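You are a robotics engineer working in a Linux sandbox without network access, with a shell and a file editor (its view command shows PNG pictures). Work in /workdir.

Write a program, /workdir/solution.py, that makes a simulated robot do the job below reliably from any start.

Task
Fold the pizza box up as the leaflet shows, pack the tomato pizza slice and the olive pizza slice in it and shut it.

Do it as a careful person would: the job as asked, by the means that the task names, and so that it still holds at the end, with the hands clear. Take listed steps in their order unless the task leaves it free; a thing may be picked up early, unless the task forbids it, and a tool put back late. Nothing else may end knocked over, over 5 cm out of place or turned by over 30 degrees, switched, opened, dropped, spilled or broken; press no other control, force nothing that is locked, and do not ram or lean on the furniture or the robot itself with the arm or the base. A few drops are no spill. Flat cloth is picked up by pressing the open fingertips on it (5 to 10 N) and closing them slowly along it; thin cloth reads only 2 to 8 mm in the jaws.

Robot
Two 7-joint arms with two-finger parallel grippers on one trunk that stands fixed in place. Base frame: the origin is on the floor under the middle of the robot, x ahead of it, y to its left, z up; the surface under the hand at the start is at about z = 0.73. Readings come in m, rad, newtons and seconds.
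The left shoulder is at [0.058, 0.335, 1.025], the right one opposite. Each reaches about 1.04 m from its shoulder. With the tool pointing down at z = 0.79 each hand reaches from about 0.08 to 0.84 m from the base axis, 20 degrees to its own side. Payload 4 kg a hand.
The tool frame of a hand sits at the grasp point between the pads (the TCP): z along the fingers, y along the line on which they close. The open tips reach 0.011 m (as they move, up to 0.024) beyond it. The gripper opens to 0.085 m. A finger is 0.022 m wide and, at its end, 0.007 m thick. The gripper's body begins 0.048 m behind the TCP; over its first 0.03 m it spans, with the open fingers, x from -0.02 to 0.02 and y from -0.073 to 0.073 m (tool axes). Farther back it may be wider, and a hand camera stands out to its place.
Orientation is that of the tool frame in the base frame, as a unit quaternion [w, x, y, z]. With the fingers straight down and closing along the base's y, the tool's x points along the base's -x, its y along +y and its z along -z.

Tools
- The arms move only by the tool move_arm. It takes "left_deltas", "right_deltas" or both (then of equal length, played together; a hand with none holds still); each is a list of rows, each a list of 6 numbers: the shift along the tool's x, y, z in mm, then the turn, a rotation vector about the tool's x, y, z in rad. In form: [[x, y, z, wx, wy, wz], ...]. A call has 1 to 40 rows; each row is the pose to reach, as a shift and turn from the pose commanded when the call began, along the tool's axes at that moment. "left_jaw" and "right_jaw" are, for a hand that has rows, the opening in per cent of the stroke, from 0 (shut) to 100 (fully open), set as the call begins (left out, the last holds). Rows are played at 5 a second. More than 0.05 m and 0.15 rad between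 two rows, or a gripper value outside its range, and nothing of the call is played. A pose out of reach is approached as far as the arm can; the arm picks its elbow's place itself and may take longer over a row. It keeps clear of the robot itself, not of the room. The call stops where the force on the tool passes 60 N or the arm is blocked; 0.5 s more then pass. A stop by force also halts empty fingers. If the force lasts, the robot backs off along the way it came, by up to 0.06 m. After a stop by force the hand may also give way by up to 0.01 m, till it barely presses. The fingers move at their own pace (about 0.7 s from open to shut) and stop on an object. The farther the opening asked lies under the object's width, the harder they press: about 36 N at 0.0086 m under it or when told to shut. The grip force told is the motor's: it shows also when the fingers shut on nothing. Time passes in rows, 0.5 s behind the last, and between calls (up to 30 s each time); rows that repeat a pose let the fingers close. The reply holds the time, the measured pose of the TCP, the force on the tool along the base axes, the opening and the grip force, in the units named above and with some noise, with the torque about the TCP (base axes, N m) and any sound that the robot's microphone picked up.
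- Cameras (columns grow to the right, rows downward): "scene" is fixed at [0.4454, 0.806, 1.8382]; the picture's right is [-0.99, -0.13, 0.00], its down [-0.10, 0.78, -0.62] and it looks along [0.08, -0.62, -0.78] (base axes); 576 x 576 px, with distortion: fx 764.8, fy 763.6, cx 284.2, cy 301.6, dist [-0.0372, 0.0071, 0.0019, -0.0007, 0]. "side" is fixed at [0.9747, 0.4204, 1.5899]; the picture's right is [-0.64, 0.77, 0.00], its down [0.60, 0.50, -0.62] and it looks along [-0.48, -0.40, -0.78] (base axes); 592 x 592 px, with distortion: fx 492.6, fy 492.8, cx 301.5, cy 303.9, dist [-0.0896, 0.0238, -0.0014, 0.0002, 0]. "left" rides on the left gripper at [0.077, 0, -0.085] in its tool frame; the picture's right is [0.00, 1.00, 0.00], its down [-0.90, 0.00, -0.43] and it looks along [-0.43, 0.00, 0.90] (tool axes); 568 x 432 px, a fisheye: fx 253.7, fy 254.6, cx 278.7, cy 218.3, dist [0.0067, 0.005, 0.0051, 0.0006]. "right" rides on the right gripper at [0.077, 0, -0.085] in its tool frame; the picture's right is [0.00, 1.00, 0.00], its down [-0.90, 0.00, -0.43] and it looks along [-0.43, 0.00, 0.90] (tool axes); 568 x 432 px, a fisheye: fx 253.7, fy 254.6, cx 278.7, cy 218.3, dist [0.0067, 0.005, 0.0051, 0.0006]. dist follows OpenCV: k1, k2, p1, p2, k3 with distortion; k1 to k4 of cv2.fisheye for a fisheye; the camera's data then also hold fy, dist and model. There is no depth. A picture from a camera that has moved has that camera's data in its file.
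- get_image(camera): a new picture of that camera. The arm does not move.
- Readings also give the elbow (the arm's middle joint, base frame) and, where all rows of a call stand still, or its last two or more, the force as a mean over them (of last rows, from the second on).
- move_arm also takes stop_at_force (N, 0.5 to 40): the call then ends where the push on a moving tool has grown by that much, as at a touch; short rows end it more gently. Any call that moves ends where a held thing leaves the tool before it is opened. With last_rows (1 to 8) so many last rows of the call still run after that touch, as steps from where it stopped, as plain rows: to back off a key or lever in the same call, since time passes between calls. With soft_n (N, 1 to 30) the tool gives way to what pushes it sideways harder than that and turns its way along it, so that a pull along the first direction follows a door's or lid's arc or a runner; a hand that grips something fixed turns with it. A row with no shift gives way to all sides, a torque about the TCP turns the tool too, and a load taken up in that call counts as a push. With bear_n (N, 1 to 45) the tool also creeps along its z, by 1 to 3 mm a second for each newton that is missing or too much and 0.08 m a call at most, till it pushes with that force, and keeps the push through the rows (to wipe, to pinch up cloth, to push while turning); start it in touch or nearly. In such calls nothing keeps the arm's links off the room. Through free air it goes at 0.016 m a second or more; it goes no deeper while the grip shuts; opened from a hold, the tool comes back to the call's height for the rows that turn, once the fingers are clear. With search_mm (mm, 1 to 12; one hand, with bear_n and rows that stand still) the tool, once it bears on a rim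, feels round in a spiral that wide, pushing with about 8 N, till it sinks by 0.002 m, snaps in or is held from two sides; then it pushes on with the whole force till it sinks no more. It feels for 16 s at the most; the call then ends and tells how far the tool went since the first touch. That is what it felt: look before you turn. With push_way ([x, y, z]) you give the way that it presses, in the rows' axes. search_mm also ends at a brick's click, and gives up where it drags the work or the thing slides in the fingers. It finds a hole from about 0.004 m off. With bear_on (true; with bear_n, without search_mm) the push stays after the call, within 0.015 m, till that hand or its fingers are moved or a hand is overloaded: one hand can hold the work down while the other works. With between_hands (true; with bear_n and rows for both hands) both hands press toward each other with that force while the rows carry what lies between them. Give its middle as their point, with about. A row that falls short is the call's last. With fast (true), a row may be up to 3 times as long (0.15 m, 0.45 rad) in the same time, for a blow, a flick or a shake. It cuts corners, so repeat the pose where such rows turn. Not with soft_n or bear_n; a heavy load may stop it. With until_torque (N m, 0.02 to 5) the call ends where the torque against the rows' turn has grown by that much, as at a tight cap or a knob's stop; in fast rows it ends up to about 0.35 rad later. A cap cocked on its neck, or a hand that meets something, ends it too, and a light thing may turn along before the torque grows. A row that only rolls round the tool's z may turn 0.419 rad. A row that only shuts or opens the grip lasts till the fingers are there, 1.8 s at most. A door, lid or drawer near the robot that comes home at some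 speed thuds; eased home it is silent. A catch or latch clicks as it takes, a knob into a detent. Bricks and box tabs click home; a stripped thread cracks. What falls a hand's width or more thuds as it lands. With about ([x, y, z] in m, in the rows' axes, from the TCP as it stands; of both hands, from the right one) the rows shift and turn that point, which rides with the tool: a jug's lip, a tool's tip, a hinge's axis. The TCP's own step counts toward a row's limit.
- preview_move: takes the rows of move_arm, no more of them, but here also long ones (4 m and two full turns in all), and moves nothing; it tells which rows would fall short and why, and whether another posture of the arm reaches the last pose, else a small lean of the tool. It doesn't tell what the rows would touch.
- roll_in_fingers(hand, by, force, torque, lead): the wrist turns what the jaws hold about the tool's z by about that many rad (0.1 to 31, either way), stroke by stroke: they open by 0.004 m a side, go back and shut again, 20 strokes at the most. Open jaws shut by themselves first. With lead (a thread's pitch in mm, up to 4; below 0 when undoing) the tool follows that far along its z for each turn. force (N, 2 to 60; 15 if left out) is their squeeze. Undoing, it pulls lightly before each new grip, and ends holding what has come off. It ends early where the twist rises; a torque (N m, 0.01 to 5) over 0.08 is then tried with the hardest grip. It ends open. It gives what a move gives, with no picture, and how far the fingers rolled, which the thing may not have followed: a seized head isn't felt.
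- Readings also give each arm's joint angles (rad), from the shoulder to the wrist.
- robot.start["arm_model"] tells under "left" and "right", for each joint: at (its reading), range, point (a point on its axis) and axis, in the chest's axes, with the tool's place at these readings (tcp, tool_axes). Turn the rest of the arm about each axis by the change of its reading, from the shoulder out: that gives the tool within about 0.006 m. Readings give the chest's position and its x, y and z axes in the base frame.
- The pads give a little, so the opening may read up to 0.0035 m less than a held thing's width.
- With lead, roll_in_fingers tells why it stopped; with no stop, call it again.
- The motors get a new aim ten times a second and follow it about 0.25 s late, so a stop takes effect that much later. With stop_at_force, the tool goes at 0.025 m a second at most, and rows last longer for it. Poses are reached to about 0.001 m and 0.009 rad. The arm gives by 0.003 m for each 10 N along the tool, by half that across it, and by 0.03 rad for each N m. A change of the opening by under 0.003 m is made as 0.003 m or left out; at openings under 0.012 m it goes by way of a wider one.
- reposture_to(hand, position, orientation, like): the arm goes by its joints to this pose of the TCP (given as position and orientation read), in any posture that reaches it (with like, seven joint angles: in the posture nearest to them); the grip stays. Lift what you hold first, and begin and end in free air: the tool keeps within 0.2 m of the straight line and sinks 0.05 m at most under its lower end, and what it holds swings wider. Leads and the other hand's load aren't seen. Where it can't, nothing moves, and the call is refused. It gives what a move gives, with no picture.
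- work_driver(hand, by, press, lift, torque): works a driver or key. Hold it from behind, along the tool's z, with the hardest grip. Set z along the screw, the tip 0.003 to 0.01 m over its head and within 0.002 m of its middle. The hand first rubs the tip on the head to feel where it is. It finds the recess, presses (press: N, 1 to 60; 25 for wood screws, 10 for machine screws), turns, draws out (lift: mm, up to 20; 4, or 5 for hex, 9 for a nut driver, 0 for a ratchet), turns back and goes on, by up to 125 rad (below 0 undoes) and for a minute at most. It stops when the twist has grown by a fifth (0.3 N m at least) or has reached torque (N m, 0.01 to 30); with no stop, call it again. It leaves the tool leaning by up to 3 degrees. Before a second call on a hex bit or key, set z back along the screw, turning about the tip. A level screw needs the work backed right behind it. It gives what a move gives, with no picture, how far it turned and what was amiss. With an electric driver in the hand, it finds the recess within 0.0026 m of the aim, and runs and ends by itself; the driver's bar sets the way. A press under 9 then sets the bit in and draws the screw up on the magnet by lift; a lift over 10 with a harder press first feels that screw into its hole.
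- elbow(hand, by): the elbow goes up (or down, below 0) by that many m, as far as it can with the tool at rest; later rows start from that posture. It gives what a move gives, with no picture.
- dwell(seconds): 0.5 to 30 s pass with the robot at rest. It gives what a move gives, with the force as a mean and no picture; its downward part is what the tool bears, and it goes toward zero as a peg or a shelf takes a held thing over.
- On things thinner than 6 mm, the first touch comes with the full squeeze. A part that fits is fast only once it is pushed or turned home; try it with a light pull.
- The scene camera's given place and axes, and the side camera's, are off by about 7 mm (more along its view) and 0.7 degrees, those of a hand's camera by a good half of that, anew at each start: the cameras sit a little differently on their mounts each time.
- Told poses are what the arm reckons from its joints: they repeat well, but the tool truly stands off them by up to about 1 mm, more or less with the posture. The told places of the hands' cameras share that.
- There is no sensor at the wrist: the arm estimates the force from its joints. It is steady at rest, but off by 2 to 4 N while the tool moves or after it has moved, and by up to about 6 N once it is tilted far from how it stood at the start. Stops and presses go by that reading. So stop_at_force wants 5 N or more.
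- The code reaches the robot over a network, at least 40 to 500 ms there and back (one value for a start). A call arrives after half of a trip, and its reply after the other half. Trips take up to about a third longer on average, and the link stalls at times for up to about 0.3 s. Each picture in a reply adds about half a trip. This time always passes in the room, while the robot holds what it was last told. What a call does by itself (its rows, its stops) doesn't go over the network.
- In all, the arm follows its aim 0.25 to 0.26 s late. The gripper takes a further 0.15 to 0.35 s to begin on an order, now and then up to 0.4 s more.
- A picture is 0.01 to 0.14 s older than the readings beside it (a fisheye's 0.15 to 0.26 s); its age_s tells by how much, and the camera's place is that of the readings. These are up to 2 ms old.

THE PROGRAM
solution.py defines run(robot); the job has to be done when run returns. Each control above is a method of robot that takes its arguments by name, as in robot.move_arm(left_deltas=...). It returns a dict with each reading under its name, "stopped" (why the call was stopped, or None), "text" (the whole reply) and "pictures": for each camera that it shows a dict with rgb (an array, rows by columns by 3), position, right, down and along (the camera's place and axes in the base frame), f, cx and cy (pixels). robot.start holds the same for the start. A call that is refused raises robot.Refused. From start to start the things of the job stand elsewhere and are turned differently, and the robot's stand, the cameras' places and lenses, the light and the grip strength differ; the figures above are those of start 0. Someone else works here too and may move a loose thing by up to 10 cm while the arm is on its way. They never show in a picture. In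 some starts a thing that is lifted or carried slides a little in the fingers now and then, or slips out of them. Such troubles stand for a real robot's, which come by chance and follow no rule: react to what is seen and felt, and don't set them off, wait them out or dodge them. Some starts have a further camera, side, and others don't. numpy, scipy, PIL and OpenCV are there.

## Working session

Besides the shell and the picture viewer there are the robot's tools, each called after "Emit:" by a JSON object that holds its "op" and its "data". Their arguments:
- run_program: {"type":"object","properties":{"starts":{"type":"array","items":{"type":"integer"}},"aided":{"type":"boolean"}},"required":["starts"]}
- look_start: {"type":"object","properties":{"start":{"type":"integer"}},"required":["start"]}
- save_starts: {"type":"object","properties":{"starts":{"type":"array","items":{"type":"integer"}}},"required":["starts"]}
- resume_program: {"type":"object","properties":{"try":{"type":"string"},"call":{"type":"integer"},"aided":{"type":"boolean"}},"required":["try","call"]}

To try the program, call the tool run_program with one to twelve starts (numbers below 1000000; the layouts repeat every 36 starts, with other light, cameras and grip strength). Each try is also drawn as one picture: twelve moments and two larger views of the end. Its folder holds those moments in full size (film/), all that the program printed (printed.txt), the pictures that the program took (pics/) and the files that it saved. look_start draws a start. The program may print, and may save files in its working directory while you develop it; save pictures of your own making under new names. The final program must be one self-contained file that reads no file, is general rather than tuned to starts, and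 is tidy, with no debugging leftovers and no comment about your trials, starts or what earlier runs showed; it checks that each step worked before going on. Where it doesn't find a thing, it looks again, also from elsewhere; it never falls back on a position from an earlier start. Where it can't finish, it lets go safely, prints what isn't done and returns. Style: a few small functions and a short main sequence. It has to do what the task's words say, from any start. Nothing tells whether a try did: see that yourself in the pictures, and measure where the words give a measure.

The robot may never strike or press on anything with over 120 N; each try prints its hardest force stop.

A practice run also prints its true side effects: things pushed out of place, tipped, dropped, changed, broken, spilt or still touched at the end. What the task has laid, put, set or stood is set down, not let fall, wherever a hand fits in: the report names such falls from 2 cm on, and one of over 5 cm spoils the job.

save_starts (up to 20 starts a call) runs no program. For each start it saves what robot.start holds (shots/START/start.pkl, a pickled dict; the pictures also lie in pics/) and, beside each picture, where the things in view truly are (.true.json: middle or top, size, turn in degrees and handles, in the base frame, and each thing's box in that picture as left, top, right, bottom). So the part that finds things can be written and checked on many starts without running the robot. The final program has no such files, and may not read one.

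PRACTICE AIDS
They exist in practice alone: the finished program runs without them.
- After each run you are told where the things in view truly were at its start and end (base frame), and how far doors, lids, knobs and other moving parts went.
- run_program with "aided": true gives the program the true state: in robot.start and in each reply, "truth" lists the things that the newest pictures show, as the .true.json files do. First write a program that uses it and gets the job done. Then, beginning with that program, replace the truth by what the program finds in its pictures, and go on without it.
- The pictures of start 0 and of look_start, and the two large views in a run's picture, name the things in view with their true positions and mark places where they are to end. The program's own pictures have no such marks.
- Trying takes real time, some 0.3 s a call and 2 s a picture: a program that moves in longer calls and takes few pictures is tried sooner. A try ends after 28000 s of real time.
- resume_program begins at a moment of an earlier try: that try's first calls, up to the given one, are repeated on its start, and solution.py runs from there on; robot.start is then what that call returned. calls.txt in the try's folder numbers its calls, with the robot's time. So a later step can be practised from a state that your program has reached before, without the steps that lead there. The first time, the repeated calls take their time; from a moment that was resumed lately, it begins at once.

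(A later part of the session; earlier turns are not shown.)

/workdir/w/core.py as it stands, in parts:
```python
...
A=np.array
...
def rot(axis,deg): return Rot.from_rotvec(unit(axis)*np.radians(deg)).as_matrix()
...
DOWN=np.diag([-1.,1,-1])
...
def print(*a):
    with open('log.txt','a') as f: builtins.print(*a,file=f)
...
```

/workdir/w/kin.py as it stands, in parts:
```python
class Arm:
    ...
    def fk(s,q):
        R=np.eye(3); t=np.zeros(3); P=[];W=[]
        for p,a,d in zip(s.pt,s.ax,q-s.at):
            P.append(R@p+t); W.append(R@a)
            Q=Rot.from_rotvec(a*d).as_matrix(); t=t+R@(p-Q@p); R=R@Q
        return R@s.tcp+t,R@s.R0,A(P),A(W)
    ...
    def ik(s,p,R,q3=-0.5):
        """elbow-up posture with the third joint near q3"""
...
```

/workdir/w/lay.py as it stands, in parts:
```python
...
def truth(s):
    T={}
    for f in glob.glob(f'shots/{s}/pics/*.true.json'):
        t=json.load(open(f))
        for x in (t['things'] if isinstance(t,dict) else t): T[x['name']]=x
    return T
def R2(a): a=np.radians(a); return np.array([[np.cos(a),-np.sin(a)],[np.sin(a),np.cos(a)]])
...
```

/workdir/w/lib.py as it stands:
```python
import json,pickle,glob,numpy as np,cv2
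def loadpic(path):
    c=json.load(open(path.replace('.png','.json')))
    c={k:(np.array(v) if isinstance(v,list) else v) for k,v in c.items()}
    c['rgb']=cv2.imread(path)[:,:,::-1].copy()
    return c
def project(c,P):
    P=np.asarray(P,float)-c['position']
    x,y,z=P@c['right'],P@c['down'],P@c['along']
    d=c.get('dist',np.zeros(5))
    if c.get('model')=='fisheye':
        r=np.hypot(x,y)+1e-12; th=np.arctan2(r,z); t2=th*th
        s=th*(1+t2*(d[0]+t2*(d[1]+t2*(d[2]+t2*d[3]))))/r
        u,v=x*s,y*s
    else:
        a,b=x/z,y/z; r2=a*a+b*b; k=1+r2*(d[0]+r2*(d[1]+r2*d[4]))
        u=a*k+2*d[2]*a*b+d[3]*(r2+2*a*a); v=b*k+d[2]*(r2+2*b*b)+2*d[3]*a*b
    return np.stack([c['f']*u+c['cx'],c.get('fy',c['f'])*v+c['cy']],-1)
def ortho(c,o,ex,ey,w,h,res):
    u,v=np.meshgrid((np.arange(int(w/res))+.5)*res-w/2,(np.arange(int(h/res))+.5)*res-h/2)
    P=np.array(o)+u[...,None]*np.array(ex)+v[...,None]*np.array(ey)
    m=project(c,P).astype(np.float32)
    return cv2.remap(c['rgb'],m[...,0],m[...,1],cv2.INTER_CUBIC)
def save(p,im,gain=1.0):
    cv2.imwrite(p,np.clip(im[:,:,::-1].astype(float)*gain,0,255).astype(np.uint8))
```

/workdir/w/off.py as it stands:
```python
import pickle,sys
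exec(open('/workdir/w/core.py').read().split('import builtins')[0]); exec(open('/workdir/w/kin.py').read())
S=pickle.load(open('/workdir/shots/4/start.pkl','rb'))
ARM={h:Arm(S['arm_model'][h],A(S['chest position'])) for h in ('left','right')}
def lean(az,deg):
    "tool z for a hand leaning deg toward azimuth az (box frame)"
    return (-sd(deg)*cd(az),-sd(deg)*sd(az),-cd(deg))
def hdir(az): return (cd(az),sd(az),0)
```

```bash
cd /workdir; for r in 020 022 023 027 028 035 036 040; do echo == $r; cut -c1-150 runs/${r}_start4/log.txt | head -${N:-48}; done | grep -v "^   FRAME" | head -230
```

```text
== 020
5 t10 left [ 0.3674 -0.0139  0.7552] err [-0.4 -0.5  2.7] 0.003 F [0.3 1.9 8.2] w 0.0  
5 t10 right [ 0.3659 -0.2807  0.7555] err [ 0.3 -0.4  3.2] 0.002 F [-3.1 -2.1 11.7] w 0.0  
6 t12 left [ 0.4018 -0.0715  0.7553] err [-0.3 -0.   2.8] 0.004 F [-0.1  3.5  7.2] w 0.0  
6 t12 right [ 0.3565 -0.3329  0.7556] err [0.8 1.5 3.3] 0.004 F [ 0.   5.1 10.5] w 0.0  
12 t20 left [ 0.3874 -0.0568  0.7551] err [ 0.1 -0.1  2.6] 0.005 F [-1.6  2.8  9.7] w 0.0  
12 t20 right [ 0.3606 -0.3219  0.7558] err [-0.1  0.5  3.5] 0.004 F [-1.5  2.8  9.3] w 0.0  
13 t21 left [ 0.3668 -0.0422  0.7556] err [ 1.8 -1.8  3.1] 0.009 F [ 1.4 -0.5  5.2] w 0.0  
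13 t21 right [ 0.3657 -0.3093  0.7555] err [ 0.7 -1.9  3.2] 0.005 F [-2.9 -4.9 12.9] w 0.0  
   seat lag 8.2 [-13.4   2.6   5. ]
   rise 22 lag 8.6 [-12.6   1.2   1.4]
   ANG  {'rside': 19.0} [0.376, -0.115, 0.731] 177.0 0
   seat lag 7.4 [-11.4  -0.1   4.5]
   seat lag 8.9 [-13.5   0.2   5.2]
   rise 28 lag 8.1 [-11.9   1.5   3.9]
   ANG  {'rside': 29.8} [0.376, -0.115, 0.731] 177.0 0
   ANG top {'rfear': -15.4, 'rside': 146.9, 'rbear': -15.3} [0.376, -0.115, 0.731] 177.0 0
   ANG held 12 [-5.   1.   5.1] {'rfear': -27.7, 'rside': 149.9, 'rbear': -27.7} [0.377, -0.115, 0.731] 176.0 0
   ANG rest {'rfear': -12.8, 'rside': 89.4, 'rbear': -12.7} [0.377, -0.115, 0.731] 176.0 0
   seat lag 9.0 [13.9 -0.4  0.8]
   rise 22 lag 8.1 [12.5  0.3  0.7]
   ANG  {'lside': 23.7, 'rside': 89.3, 'rfear': -12.8, 'rbear': -12.7} [0.376, -0.116, 0.731] 176.0 0
   seat lag 8.2 [10.3 -1.2  0. ]
   rise 28 lag 5.6 [ 6.1 -1.8  0.7]
   ANG  {'lside': 36.1, 'rside': 89.3, 'rfear': -12.8, 'rbear': -12.7} [0.375, -0.117, 0.731] 176.0 0
   ANG top {'lside': 145.9, 'rside': 89.3, 'lfear': -13.2, 'rfear': -12.8, 'lbear': -13.1, 'rbear': -12.7} [0.375, -0.117, 0.731] 176.0 0
   ANG held 12 [3.7 0.5 6. ] {'lside': 149.8, 'rside': 89.3, 'lfear': -27.7, 'rfear': -12.8, 'lbear': -27.7, 'rbear': -12.7} [0.375, -0.117, 0.731] 17
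   ANG rest {'lside': 89.3, 'rside': 89.3, 'lfear': -12.7, 'rfear': -12.8, 'lbear': -12.7, 'rbear': -12.7} [0.375, -0.117, 0.731] 176.0 0
CALL sides 55
   ANG mid {'rfear': -12.8, 'rside': 91.6, 'lfear': -12.7, 'lside': 88.7, 'rbear': 85.5, 'lbear': -12.7} [0.395, -0.1, 0.731] -176.0 0
60 t131 right [ 0.3161 -0.1715  0.7681] err [ 0.9  0.3 -0.4] 0.008 F [ 0.2 -0.2 -0.9] w 0.0  
   ANG ear {'rfear': -12.8, 'rside': 76.9, 'lfear': -12.7, 'lside': 88.6, 'rbear': 171.6, 'lbear': -12.7} [0.396, -0.091, 0.731] -180.0 0
   ANG rest {'rfear': -12.8, 'rside': 76.7, 'lfear': -12.7, 'lside': 88.6, 'rbear': 97.6, 'lbear': -12.7} [0.395, -0.092, 0.731] 180.0 0
   ANG mid {'rfear': -12.8, 'rside': 76.7, 'lfear': -12.7, 'lside': 88.6, 'rbear': 97.5, 'lbear': -12.7} [0.395, -0.092, 0.731] 180.0 0
65 t144 right [ 0.4288 -0.1788  0.7684] err [ 0.4  0.  -0.1] 0.004 F [-2.  -1.4  1.8] w 0.0  
   ANG ear {'rfear': -12.7, 'rside': 76.7, 'lfear': -12.7, 'lside': 88.6, 'rbear': 97.5, 'lbear': -12.7} [0.395, -0.092, 0.731] -180.0 0
   ANG rest {'rfear': -12.7, 'rside': 76.7, 'lfear': -12.7, 'lside': 88.6, 'rbear': 97.5, 'lbear': -12.7} [0.395, -0.092, 0.731] -180.0 0
   ANG mid {'rbear': 97.5, 'rside': 91.3, 'lbear': -12.7, 'lside': 88.6, 'rfear': 113.0, 'lfear': -12.7} [0.395, -0.092, 0.731] -180.0 0
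76 t166 left [ 0.3346 -0.0335  0.7691] err [-0.4 -0.4  0.6] 0.006 F [-0.5  0.7  1.1] w 0.0  
   ANG ear {'rbear': 97.5, 'rside': 85.2, 'lbear': -12.7, 'lside': 88.6, 'rfear': 152.7, 'lfear': -12.7} [0.395, -0.092, 0.731] -180.0 0
   ANG rest {'rbear': 97.5, 'rside': 85.2, 'lbear': -12.7, 'lside': 88.6, 'rfear': 86.2, 'lfear': -12.7} [0.395, -0.092, 0.731] -180.0 0
   ANG mid {'rbear': 97.5, 'rside': 85.2, 'lbear': -12.7, 'lside': 90.6, 'rfear': 86.2, 'lfear': 112.0} [0.395, -0.092, 0.731] -180.0 0
== 022
   A2 start lbear=-13 rbear=-13 rfear=-13 lfear=-13 lside=89 rside=89 ([0.375, -0.116, 0.731], 176.0, 0)
   A7 mid lbear=113 lside=90 ([0.374, -0.116, 0.731], 175.0, 0)
   A9 ear lbear=154 lside=85
   A10 rest lbear=87
   A18 mid rbear=108 rside=90
   A20 ear rbear=148 rside=85
   A21 rest rbear=84
   A28 mid rfear=115 rside=91 ([0.375, -0.116, 0.731], 175.0, 0)
   A30 ear rfear=154 rside=86
   A31 rest rfear=87
   A34 mid lfear=112 lside=90 ([0.375, -0.115, 0.731], 175.0, 0)
   A36 ear lfear=152 lside=85
   A37 rest lfear=86
CALL ears 37
   seat lag 8.4 [ 0.2 14.4  7.8]
   rise 22 lag 9.2 [ 0.8 14.5  4. ]
   A44  walltop=10 innewall=10 ([0.375, -0.116, 0.731], 175.0, 0)
   seat lag 8.5 [ 1.7 13.   9.5]
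   rise 13 lag 6.5 [ 1.7 10.6  1.9]
   A47  walltop=13 innewall=13 ([0.375, -0.116, 0.731], 176.0, 0)
   rise 24 lag 2.1 [-0.2  5.5  1.6]
   A48  fwall=4 walltop=22 innewall=21
   rise 33 lag 1.7 [-0.2  3.4  1.1]
   A49  fwall=12 walltop=24
   rise 44 lag 0.2 [0.8 1.6 0.3]
   A50  fwall=23 walltop=26
   A51 (58, 55) [-0.5  2.3  2.3] fwall=3 walltop=57 innewall=28
   A52 (50, 35) [0.2 3.6 2.9] fwall=8 walltop=66 innewall=24
   A53 (46, 14) [-1.   3.9  5.2] fwall=-0 walltop=100 innewall=20
   A54 (38, 20) [-0.4  3.2  2.9] fwall=7 walltop=118 innewall=19
   A55 (29, 29) [-1.1  2.7 -0.3] fwall=10 walltop=116 innewall=18
   A56 (15, 33) [0.2 0.4 0.4] lfear=87 walltop=122
   A57 (0, 33) [0.8 1.  0.3] lfear=90 rfear=90 walltop=128 innewall=19
   A60 front rest lfear=86 rfear=87 fwall=4 walltop=76 innewall=10
CALL front 62
65 t251 left [0.3886 0.0272 0.7778] err [ 3.3  9.9 -1.1] 0.032 F [-0.8 23.3  2.7] w 0.0348  
   A65  innewall=-13 walltop=113 ([0.376, -0.12, 0.731], 175.0, 0)
66 t252 left [0.3887 0.0197 0.7899] err [ 4.2 12.4  1. ] 0.039 F [ 0.2 27.6  9.4] w 0.0348  
   A66  innewall=-25 fwall=18 ([0.376, -0.123, 0.731], 175.0, 0)
67 t253 left [0.3879 0.0099 0.8023] err [ 4.2 12.5  5.4] 0.040 F [ 0.1 30.6 20. ] w 0.0352  
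   A67  innewall=-57 walltop=127 fwall=36
68 t254 left [ 0.3871 -0.0009  0.81  ] err [ 4.2 11.7 13.1] 0.035 F [ 1.6 30.7 38.7] w 0.0364  
   A68  innewall=-95 walltop=148 fwall=53
69 t257 left [ 0.3868 -0.0123  0.7962] err [ 5.  14.9  6.6] 0.046 F [ 1.2 28.4 19.5] w 0.0348  
   A69  innewall=-57 walltop=159 fwall=38 ([0.376, -0.124, 0.731], 175.0, 0)
== 023
   A2 start lbear=87 rbear=84 lfear=86 lside=85 rside=86 rfear=87 ([0.375, -0.115, 0.731], 175.0, 0)
   seat lag 8.6 [ 1.2 12.8  5.3]
   rise 22 lag 9.3 [ 0.2 15.4  3.8]
   A9  walltop=10 innewall=10 ([0.375, -0.116, 0.731], 175.0, 0)
   seat lag 8.6 [ 0.8 14.3  6.4]
   rise 13 lag 6.1 [0.1 9.6 2.4]
   A12  walltop=13 innewall=14
   rise 24 lag 2.4 [-0.8  5.3  2.6]
   A13  fwall=4 walltop=23 innewall=19
   rise 33 lag 1.9 [0.1 3.6 0.3]
   A14  fwall=12 walltop=25
   rise 44 lag 0.3 [-2.2  3.1 -0.3]
   A15  fwall=24 walltop=27
   A16 (96, 54) [-2.3  4.4  1.4] fwall=31 walltop=30 innewall=20
   A17 (95, 62) [-0.4  1.7  0.7] fwall=37 walltop=33
   A18 (94, 72) [-0.9  3.4  0.7] fwall=46 walltop=34
   A19 (93, 84) [-0.8  2.5  0.7] fwall=60 innewall=19
   A20 (92, 96) [-1.6  2.7  0.6] lfear=87 fwall=73 walltop=32
   A21 (91, 108) [0.3 2.3 0.4] lfear=89 rfear=89 fwall=87 walltop=30 innewall=17
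   A22 (90, 118) [-0.3  2.8  0.7] lfear=93 rfear=94 fwall=91 walltop=39 innewall=20
   A25 front rest lfear=86 rfear=87 fwall=51 walltop=20 innewall=8
CALL front 27
   A29 
   A30 [-0.5  1.1  0.9] fwall=54
   A31 [-0.3  1.4  1.4] fwall=74 lfear=87
   A32 [1.  1.8 2.4] walltop=23 fwall=85 rfear=89 lfear=89
   A33 [0.  2.8 1.3] innewall=16 walltop=37 fwall=91 rfear=97 lfear=95
   A34 [-0.4  5.3  5. ] innewall=29 walltop=56 rfear=102 lfear=99
   A35 [-2.   3.9  9.1] innewall=63 lside=86 walltop=45 rfear=98 lfear=97
   A36 [-0.7  2.   3.8] innewall=64 lside=88 rside=88 walltop=65 rfear=92 lfear=93
38 t268 left [ 0.3812 -0.0323  0.777 ] err [0.  2.1 0.8] 0.003 F [0.1 2.9 3. ] w 0.0252  
   A38 26 innewall=77 walltop=71 fwall=90 rfear=91 lfear=91 ([0.375, -0.115, 0.731], 175.0, 0)
39 t269 left [ 0.3816 -0.028   0.7744] err [0.  1.4 1.7] 0.003 F [0.2 2.  1.7] w 0.0156 stopped in row 3 (left hand): the held thing left the tool; th
HALT
   A41 end walltop=75 innewall=90 lside=88 rside=88
== 027
   A2 start lbear=87 rbear=84 innewall=8 lside=85 rside=86 walltop=20 fwall=51 rfear=87 lfear=86 ([0.375, -0.116, 0.731], 175.0, 0)
   A4 
   A5 [1.2 3.2 2.4] innewall=14 walltop=33 fwall=91 rfear=93 lfear=92
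   A6 (43, 40, 30) [-1.6  2.   3.6] 0.03 0.8 innewall=18 walltop=48 rfear=96 lfear=94
   A7 (45, 28, 24) [-2.5  2.4  4.3] 0.0223 0.8 lside=86 walltop=62 ([0.375, -0.115, 0.731], 175.0, 0)
   left the tool
   A9 (46, 15, 19) [-3.   3.2  6.3] 0.0187 0.5 lside=88 rside=88 walltop=77 rfear=94
   A10 (46, 0, 15) [-1.7  4.   6.6] 0.0139 3.6 innewall=19 lside=90 rside=90 walltop=96 rfear=93 lfear=93
   A11 (40, 0, 15) [-2.4  4.7 10.9] 0.0139 3.3 innewall=24 walltop=103
   A12 (30, 0, 15) [0.4 4.1 8.4] 0.0144 4.2 innewall=53 rfear=92 lfear=92
   A13 (22, 0, 11) [-2.2  4.3 17.9] 0.0137 9.5 innewall=59 walltop=102 ([0.375, -0.116, 0.731], 175.0, 0)
   A14 (16, 0, 8) [-3.3  3.5 26.8] 0.0137 21.2 rfear=90 lfear=90
15 t276 left [ 0.3842 -0.027   0.7839] err [ 2.  -2.7 13.2] 0.012 F [-3.   3.5 25.8] w 0.0137  
   A15 pinch innewall=60
['stopped', 'text', 't', 'left_position', 'left_orientation', 'left_contact_force', 'left_mean force', 'left_moment', 'left_gripper_width', 'left_gras
CALL pinched 15
16 t279 left [ 0.3848 -0.0275  0.7845] err [ 2.6 -3.2 13.8] 0.009 F [-0.6  0.3  2.7] w 0.024  
   A16 open innewall=51 walltop=96 fwall=89 ([0.375, -0.115, 0.731], 175.0, 0)
   A18 later
   A20 end
== 028
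   A2 start walltop=96 innewall=51 fwall=89 lfear=90 rfear=90 lbear=87 rbear=84 lside=90 rside=90 ([0.375, -0.115, 0.731], 175.0, 0)
   A3 up [-1.  -0.8  1.5] 0.024 0.6 walltop=99 innewall=64
   A4 wide [-1.6  2.1  4.8] 0.0304 0.4 innewall=60
   A5 low [-5.1  0.2 15.8] 0.0316 2.5
   A6 22 [-6.2  0.1 17.1] 0.0244 9.1
   A7 0 [-4.1  2.7 18.6] 0.0065 23.3 walltop=79 innewall=102 fwall=90
8 t291 left [ 0.3802 -0.0225  0.7559] err [-2.5  2.6 -6.8] 0.005 F [-1.5  0.4 -0.4] w 0.0244  
   A8 open walltop=84 innewall=95
   A10 later
   A12 end
== 035
   A2 start lidflap=89 rbear=83 lbear=87 rside=90 lside=90 innewall=86 walltop=93 fwall=90 ([0.345, -0.031, 0.731], 180.0, 0)
   A3 top lidflap=138
   A4 held 0.5 [ 0.7 -0.7  3.1]
   A5 rest lidflap=74
8 t370 right [ 0.3447 -0.3597  0.7647] err [-0.3 -0.7  0.1] 0.003 F [ 0.9 -0.1  3.3] w 0.0019  
   A8 pinched lidflap=90
CALL handle 12
   A13 (5, 10) [ 1.4  1.1 -0.6] lidflap=79 lid=5 bwall=6 lfear=90
   A14 (20, 30) [-1.8  1.6 -2.4] lidflap=57 lid=10 bwall=22 ([0.345, -0.032, 0.731], 180.0, 0)
   A15 (40, 50) [ 0.1  0.7 -3.6] lidflap=38 lid=8 bwall=44 rbear=87 lbear=88 ([0.346, -0.032, 0.731], 180.0, 0)
   A16 (60, 70) [-0.4  0.1 -5.3] lidflap=18 lid=6 bwall=65 rbear=88
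   A17 (80, 88) [ 1.1 -2.6 -4.6] lidflap=0 lid=5 bwall=84 rbear=89 lbear=89 ([0.346, -0.033, 0.731], 180.0, 0)
CALL top 17
   A20 (80, 70, 60, 50) [-0.2  1.2  2.5] lidflap=39 lid=2 bwall=49 rbear=87 lbear=88
   A21 (40, 30, 20) [ 0.  -1.4  3.4] lidflap=70 lid=-2 bwall=22 rbear=84 lbear=87
   A22 (10, 5, 0) [-1.8 -2.5  2.8] lidflap=91 lid=-5 bwall=4
CALL back 22
   A23 open lidflap=38 lid=-3 bwall=6
   A24 free
   A25 later
   A27 end
== 036
   A5 start lidflap=38 walltop=93 innewall=86 lside=90 fwall=90 rside=89 lbear=87 rbear=84 lid=-2 bwall=7 ([0.346, -0.032, 0.731], -180.0, 0)
   TEXT 6 ['left hand out of reach, approached as far as the arm can: row 12 (row 12: the arm would meet the other arm; short by 0.023 m and 0.035 rad
   seat lag 10.2 [-11.    1.2   3.2]
   rise 22 lag 9.1 [-10.3   0.7  -0.2]
   A12  lidflap=35 lid=0 bwall=0 rlidwing=19 ([0.348, -0.031, 0.732], 180.0, 0)
   seat lag 8.1 [-7.   3.9  2.7]
   rise 28 lag 8.9 [-8.7  2.3  1.4]
   A15  rlidwing=29 ([0.348, -0.031, 0.731], 180.0, 0)
   A16 up rlidwing=87
   A17 top rlidwing=157
   A18 held 12 [-0.4  1.2  2.1]
   A19 rest rlidwing=94
26 t459 left [0.3484 0.0599 0.7748] err [ 0.3 -0.5  0.1] 0.005 F [-1.   0.   0.7] w 0.0065  
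   A29 carried lid=-1 ([0.31, -0.031, 0.731], -180.0, 0)
   seat lag 9.5 [13.   1.   3.4]
   rise 22 lag 8.2 [10.6  0.4  2.9]
   A38  llidwing=25 lid=0 ([0.31, -0.034, 0.731], 180.0, 0)
   seat lag 8.5 [12.5  0.6  1.8]
   rise 28 lag 6.1 [ 8.3 -1.   2.3]
   A41  llidwing=37
   A42 up llidwing=89
   A43 top llidwing=158
   A44 held 12 [0.3 0.3 2.9]
   A45 rest llidwing=94
CALL wings 45
   A48 up lidflap=98 ([0.311, -0.034, 0.731], 180.0, 0)
   A49 top lidflap=169
   A50 held 12 [-1.1 -1.4  4.4]
   A51 rest lidflap=101
CALL flap 53
   grip 55 0.0548 0.1
   grip 52 0.0524 1.4
   lifted 0.0524 1.2 [-0.2  0.1 -2.6] [0.318, 0.288, 0.849] 0
63 t554 left [ 0.3114 -0.0792  0.7563] err [0.7 0.6 0.8] 0.003 F [0.9 0.4 2.1] w 0.0524  
   put [0.311, -0.079, 0.74] 0.0 0
   A65  ([0.311, -0.033, 0.731], 180.0, 0)
   grip 56 0.0564 0.2
   grip 53 0.0536 0.0
   grip 50 0.0492 1.9
   lifted 0.0492 1.2 [ 0.  -0.3 -1.9] [0.395, 0.251, 0.85] 0
75 t578 left [ 0.3117 -0.0101  0.7559] err [0.8 0.7 0.4] 0.004 F [-1.9  1.5  1.1] w 0.0492  
   put [0.311, -0.01, 0.74] 0.0 0
   A77 
CALL packed 77
== 040
   A2 start walltop=93 innewall=87 fwall=90 lside=90 rfear=90 rside=89 lidflap=101 lbear=87 rbear=84 llidwing=94 rlidwing=93 ([0.311, -0.033, 0.731], 
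5 t596 left [ 0.3091 -0.3444  0.7699] err [-0.   0.4  0.4] 0.004 F [-1.1  2.6  2.2] w 0.0019  
   A5 pinched lidflap=112 lid=-1 ([0.31, -0.032, 0.731], 180.0, 0)
   A6 [0.  0.3 1.3] lidflap=39 lbear=89 rbear=89 bwall=76 lid=10 ([0.311, -0.028, 0.731], 180.0, 0)
   A7 behind bwall=79 lid=6
   A8 let go lidflap=67
```

```bash
cd /workdir; cat > w/stat.py <<'E'
import sys; sys.path.insert(0,'w')
from lay import *
np.set_printoptions(precision=2,suppress=True,linewidth=200)
rng=np.random.default_rng(0)
for s in range(0,36):
    T=truth(s); b=T['pizza box']
    for cam in ('right','left')[s%2:s%2+1]:
        c=loadpic(f'shots/{s}/pics/000_{cam}.png'); im=cv2.GaussianBlur(c['rgb'].astype(np.float32),(0,0),1)
        def samp(Q,z=0.731):
            P=np.c_[Q@R2(b['yaw']).T+b['centre'][:2],np.full(len(Q),z)]; m=project(c,P).round().astype(int)
            k=(m[:,0]>0)&(m[:,0]<568)&(m[:,1]>0)&(m[:,1]<230); v=im[m[k,1],m[k,0]]; return v[v.sum(1)>90]
        card=samp(rng.uniform([-.08,-.18],[.08,.32],(500,2))); tab=samp(np.r_[rng.uniform([-.1,.39],[.1,.42],(300,2)),rng.uniform([.155,-.1],[.165,.3],(200,2))])
        if len(card)<20 or len(tab)<20: continue
        f=lambda v:np.array([np.median(v.mean(1)),np.median(np.log(v[:,0]/v[:,2])),np.median(np.log(v[:,0]/v[:,1]))])
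        print(s,cam,'card',f(card),'table',f(tab),'diff',(f(card)-f(tab))[1:],'ratio %.2f'%(f(card)[0]/f(tab)[0]),'sd %.3f'%(1.48*np.median(abs(np.log(card[:,0]/card[:,2])-f(card)[1]))))
E
mv w/stat.py w/cstat.py; python3 w/cstat.py
python3 - <<'E'
import sys; sys.path.insert(0,'/workdir/w')
from lay import *
c=loadpic('/workdir/runs/041_start55/pics/003_right.png'); b=truth(19)['pizza box']; R=R2(b['yaw'])
o=np.r_[R@[0,0.085]+b['centre'][:2],0.731]
im=ortho(c,o,np.r_[R[:,1],0],np.r_[R[:,0],0],0.62,0.32,0.0005)
save('/workdir/w/a.png',im,1.7)
E
```

```text
0 right card [71.17  0.55  0.16] table [92.4   0.13  0.  ] diff [0.42 0.16] ratio 0.77 sd 0.020
1 left card [85.04  0.65  0.26] table [135.4    0.21   0.09] diff [0.43 0.17] ratio 0.63 sd 0.010
2 right card [72.48  0.46  0.13] table [90.91  0.05 -0.03] diff [0.41 0.16] ratio 0.80 sd 0.021
3 left card [70.13  0.55  0.18] table [91.38  0.14  0.03] diff [0.41 0.15] ratio 0.77 sd 0.017
4 right card [96.5   0.49  0.15] table [119.62   0.1   -0.01] diff [0.4  0.15] ratio 0.81 sd 0.015
5 left card [77.68  0.54  0.19] table [129.06   0.1    0.02] diff [0.44 0.17] ratio 0.60 sd 0.012
6 right card [90.87  0.6   0.23] table [107.51   0.2    0.08] diff [0.4  0.16] ratio 0.85 sd 0.014
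7 left card [97.91  0.7   0.25] table [154.34   0.26   0.07] diff [0.44 0.18] ratio 0.63 sd 0.011
8 right card [97.52  0.58  0.22] table [120.25   0.17   0.06] diff [0.4  0.16] ratio 0.81 sd 0.015
10 right card [108.88   0.58   0.2 ] table [143.37   0.17   0.04] diff [0.41 0.16] ratio 0.76 sd 0.013
11 left card [94.35  0.46  0.15] table [152.55   0.03  -0.01] diff [0.43 0.16] ratio 0.62 sd 0.014
12 right card [69.55  0.67  0.23] table [112.34   0.22   0.06] diff [0.45 0.17] ratio 0.62 sd 0.020
14 right card [100.83   0.59   0.21] table [132.79   0.18   0.05] diff [0.41 0.16] ratio 0.76 sd 0.014
15 left card [103.58   0.5    0.18] table [160.59   0.07   0.01] diff [0.43 0.17] ratio 0.65 sd 0.012
16 right card [67.83  0.57  0.21] table [87.11  0.15  0.05] diff [0.42 0.16] ratio 0.78 sd 0.013
17 left card [75.    0.72  0.27] table [108.62   0.29   0.1 ] diff [0.44 0.17] ratio 0.69 sd 0.012
18 right card [87.94  0.48  0.15] table [107.38   0.08  -0.01] diff [0.4  0.15] ratio 0.82 sd 0.013
19 left card [107.51   0.55   0.21] table [168.96   0.12   0.04] diff [0.43 0.17] ratio 0.64 sd 0.012
20 right card [76.19  0.62  0.24] table [106.67   0.23   0.09] diff [0.39 0.15] ratio 0.71 sd 0.018
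21 left card [87.56  0.54  0.19] table [104.96   0.13   0.03] diff [0.4  0.16] ratio 0.83 sd 0.011
22 right card [84.78  0.62  0.23] table [103.46   0.22   0.07] diff [0.4  0.16] ratio 0.82 sd 0.017
23 left card [82.62  0.52  0.17] table [127.47   0.11   0.01] diff [0.42 0.16] ratio 0.65 sd 0.012
24 right card [84.34  0.54  0.19] table [119.09   0.13   0.03] diff [0.41 0.16] ratio 0.71 sd 0.017
26 right card [66.32  0.69  0.23] table [85.67  0.29  0.08] diff [0.4  0.15] ratio 0.77 sd 0.023
27 left card [91.61  0.6   0.21] table [130.71   0.17   0.04] diff [0.43 0.17] ratio 0.70 sd 0.016
28 right card [85.73  0.64  0.22] table [121.37   0.21   0.07] diff [0.42 0.16] ratio 0.71 sd 0.020
29 left card [76.54  0.8   0.31] table [108.85   0.37   0.14] diff [0.43 0.16] ratio 0.70 sd 0.026
30 right card [94.53  0.45  0.16] table [130.26   0.05  -0.  ] diff [0.4  0.16] ratio 0.73 sd 0.011
32 right card [88.73  0.53  0.21] table [109.79   0.13   0.05] diff [0.41 0.16] ratio 0.81 sd 0.016
33 left card [88.49  0.66  0.23] table [137.58   0.23   0.07] diff [0.43 0.17] ratio 0.64 sd 0.014
34 right card [96.13  0.53  0.19] table [133.07   0.12   0.03] diff [0.4  0.16] ratio 0.72 sd 0.014
35 left card [91.36  0.55  0.19] table [136.44   0.13   0.03] diff [0.42 0.16] ratio 0.67 sd 0.013
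```

View /workdir/w/a.png

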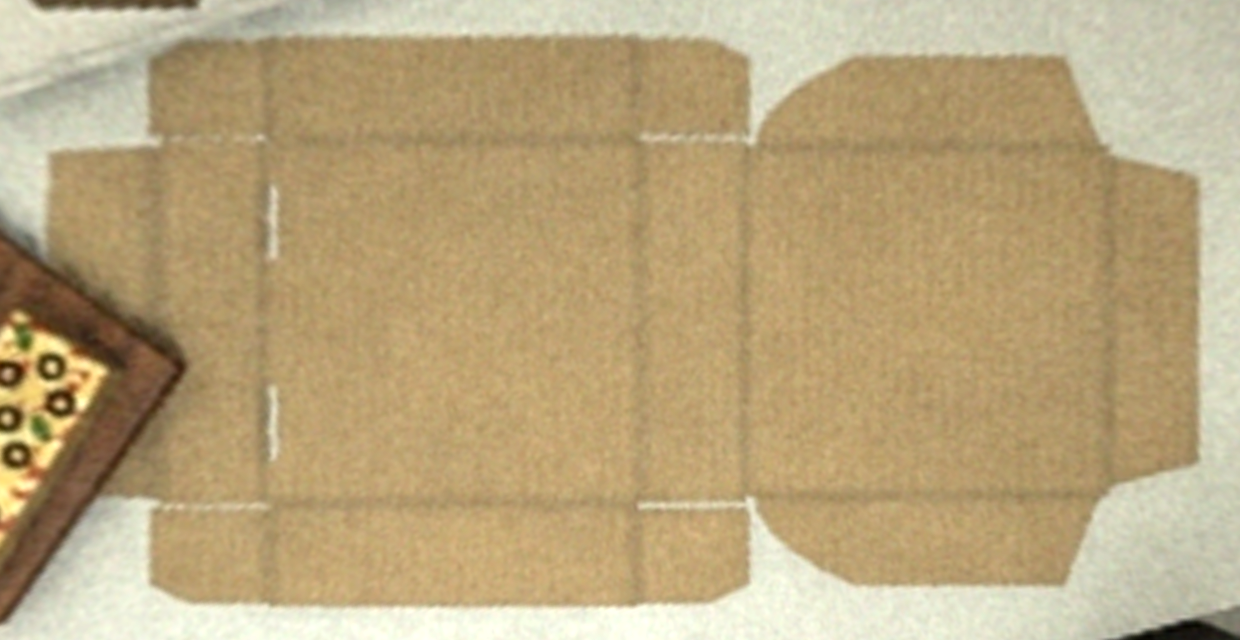

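```bash
cd /workdir; cat > w/t1.py <<'E'
exec(open('w/off.py').read())
for s in (4,17,28,10,24,34,3,0):
    S2=pickle.load(open(f'shots/{s}/start.pkl','rb'))
    print(s,[(np.round(S2[h+'_joint angles'],2).tolist(),np.round(S2[h+'_elbow'],2).tolist()) for h in('left','right')])
for h,y in (('left',0.12),('right',-0.25)):
    for q3 in (-1.2,-0.8,-0.4,0,0.4,0.8,1.2):
        q,e,m=ARM[h].ik(A([0.42,y,1.06]),rot([0,0,1],-180)@DOWN,q3); print(h,q.round(2),'%.3f'%e,ARM[h].fk(q)[2][3].round(2))
print(ARM['left'].ax.round(2),ARM['left'].pt.round(3))
E
python3 w/t1.py; grep -h "elbow\|joint" runs/0[23]*/printed.txt runs/0[23]*/log.txt | head
```

```text
4 [([-0.9, 0.67, -1.62, 1.63, 0.67, 1.55, 2.4], [0.21, 0.54, 1.36]), ([0.36, 0.4, -0.34, 1.29, 0.13, 1.47, 2.46], [0.22, -0.28, 1.41])]
17 [([0.56, 0.56, 0.94, 1.59, -0.48, 1.24, -2.67], [0.26, 0.21, 1.38]), ([0.6, 0.29, -0.18, 1.48, 0.05, 1.38, 2.35], [0.16, -0.27, 1.43])]
28 [([0.41, 0.33, -0.45, 1.54, 0.15, 1.31, 2.26], [0.19, 0.28, 1.42]), ([0.28, 0.63, 0.9, 1.42, -0.49, 1.33, -2.49], [0.3, -0.27, 1.36])]
10 [([0.08, 0.71, 0.86, 1.23, -0.52, 1.42, -2.41], [0.34, 0.32, 1.34]), ([0.15, 0.39, -0.56, 1.4, 0.21, 1.41, 2.43], [0.22, -0.31, 1.42])]
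24 [([0.19, 0.62, -0.5, 1.23, 0.29, 1.36, 2.46], [0.3, 0.29, 1.37]), ([0.49, 0.46, 0.95, 1.66, -0.4, 1.23, -2.6], [0.23, -0.25, 1.4])]
34 [([0.14, 0.62, -0.54, 1.29, 0.31, 1.31, 2.46], [0.3, 0.3, 1.37]), ([0.68, 0.48, 1.1, 1.64, -0.44, 1.3, -2.65], [0.22, -0.21, 1.4])]
3 [([0.38, 0.46, 0.97, 1.36, -0.37, 1.52, -2.58], [0.24, 0.27, 1.4]), ([0.47, 0.54, -0.29, 1.43, 0.16, 1.19, 2.37], [0.25, -0.24, 1.39])]
0 [([-0.32, 0.41, -0.71, 1.59, 0.28, 1.25, 2.7], [0.21, 0.39, 1.41]), ([-0.28, 0.55, -0.95, 1.4, 0.45, 1.41, 2.47], [0.27, -0.4, 1.39])]
left [-0.22  0.5  -1.2   1.48  0.47  1.48 -0.98] 0.000 [0.25 0.38 1.4 ]
left [-0.03  0.36 -0.8   1.49  0.26  1.4  -0.78] 0.000 [0.2  0.34 1.42]
left [ 0.23  0.29 -0.4   1.5   0.11  1.38 -0.64] 0.000 [0.18 0.31 1.43]
left [ 0.52  0.26  0.    1.51 -0.    1.37 -0.52] 0.000 [0.16 0.28 1.43]
left [ 0.82  0.27  0.4   1.52 -0.1   1.38 -0.42] 0.000 [0.14 0.25 1.43]
left [ 1.11  0.31  0.8   1.53 -0.22  1.4  -0.29] 0.000 [0.13 0.22 1.42]
left [ 1.33  0.42  1.2   1.53 -0.39  1.46 -0.11] 0.000 [0.11 0.16 1.41]
right [-0.67  0.35 -1.2   1.62  0.33  1.4  -0.57] 0.000 [ 0.16 -0.42  1.42]
right [-0.43  0.23 -0.8   1.63  0.17  1.35 -0.39] 0.000 [ 0.14 -0.37  1.44]
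right [-0.12  0.17 -0.4   1.64  0.07  1.34 -0.29] 0.000 [ 0.13 -0.34  1.44]
right [ 0.22  0.15  0.    1.65 -0.    1.34 -0.22] 0.000 [ 0.12 -0.32  1.44]
right [ 0.55  0.15  0.4   1.66 -0.06  1.34 -0.15] 0.000 [ 0.12 -0.3   1.44]
right [ 0.88  0.17  0.8   1.67 -0.13  1.35 -0.06] 0.000 [ 0.11 -0.28  1.44]
right [ 1.16  0.25  1.2   1.68 -0.24  1.38  0.07] 0.000 [ 0.11 -0.23  1.43]
[[ 0.    0.   -1.  ]
 [-0.79  0.62  0.  ]
 [ 0.39  0.49  0.78]
 [ 0.52  0.58 -0.62]
 [ 0.74 -0.68 -0.02]
 [ 0.68  0.74  0.  ]
 [ 0.   -0.   -1.  ]] [[0.06  0.33  0.896]
 [0.056 0.333 1.025]
 [0.132 0.44  1.189]
 [0.21  0.54  1.358]
 [0.36  0.395 1.358]
 [0.437 0.323 1.356]
 [0.437 0.323 1.189]]
left_joint angles: [0.986, 0.761, 0.234, 1.73, -0.255, 0.684, -0.539]
left_elbow: [0.225, 0.09, 1.3289]
right_joint angles: [0.049, 0.754, 0.052, 2.347, -1.58, 0.579, 1.497]
right_elbow: [0.3481, -0.3212, 1.331]
left joints allow a turn about the tool's z of: [4.712, -3.142]
left_joint angles: [0.979, 0.757, 0.232, 1.74, -0.253, 0.677, -0.532]
left_elbow: [0.226, 0.0921, 1.33]
right_joint angles: [0.049, 0.754, 0.052, 2.347, -1.58, 0.579, 1.497]
right_elbow: [0.3481, -0.3212, 1.331]
left joints allow a turn about the tool's z of: [4.712, -3.142]
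```

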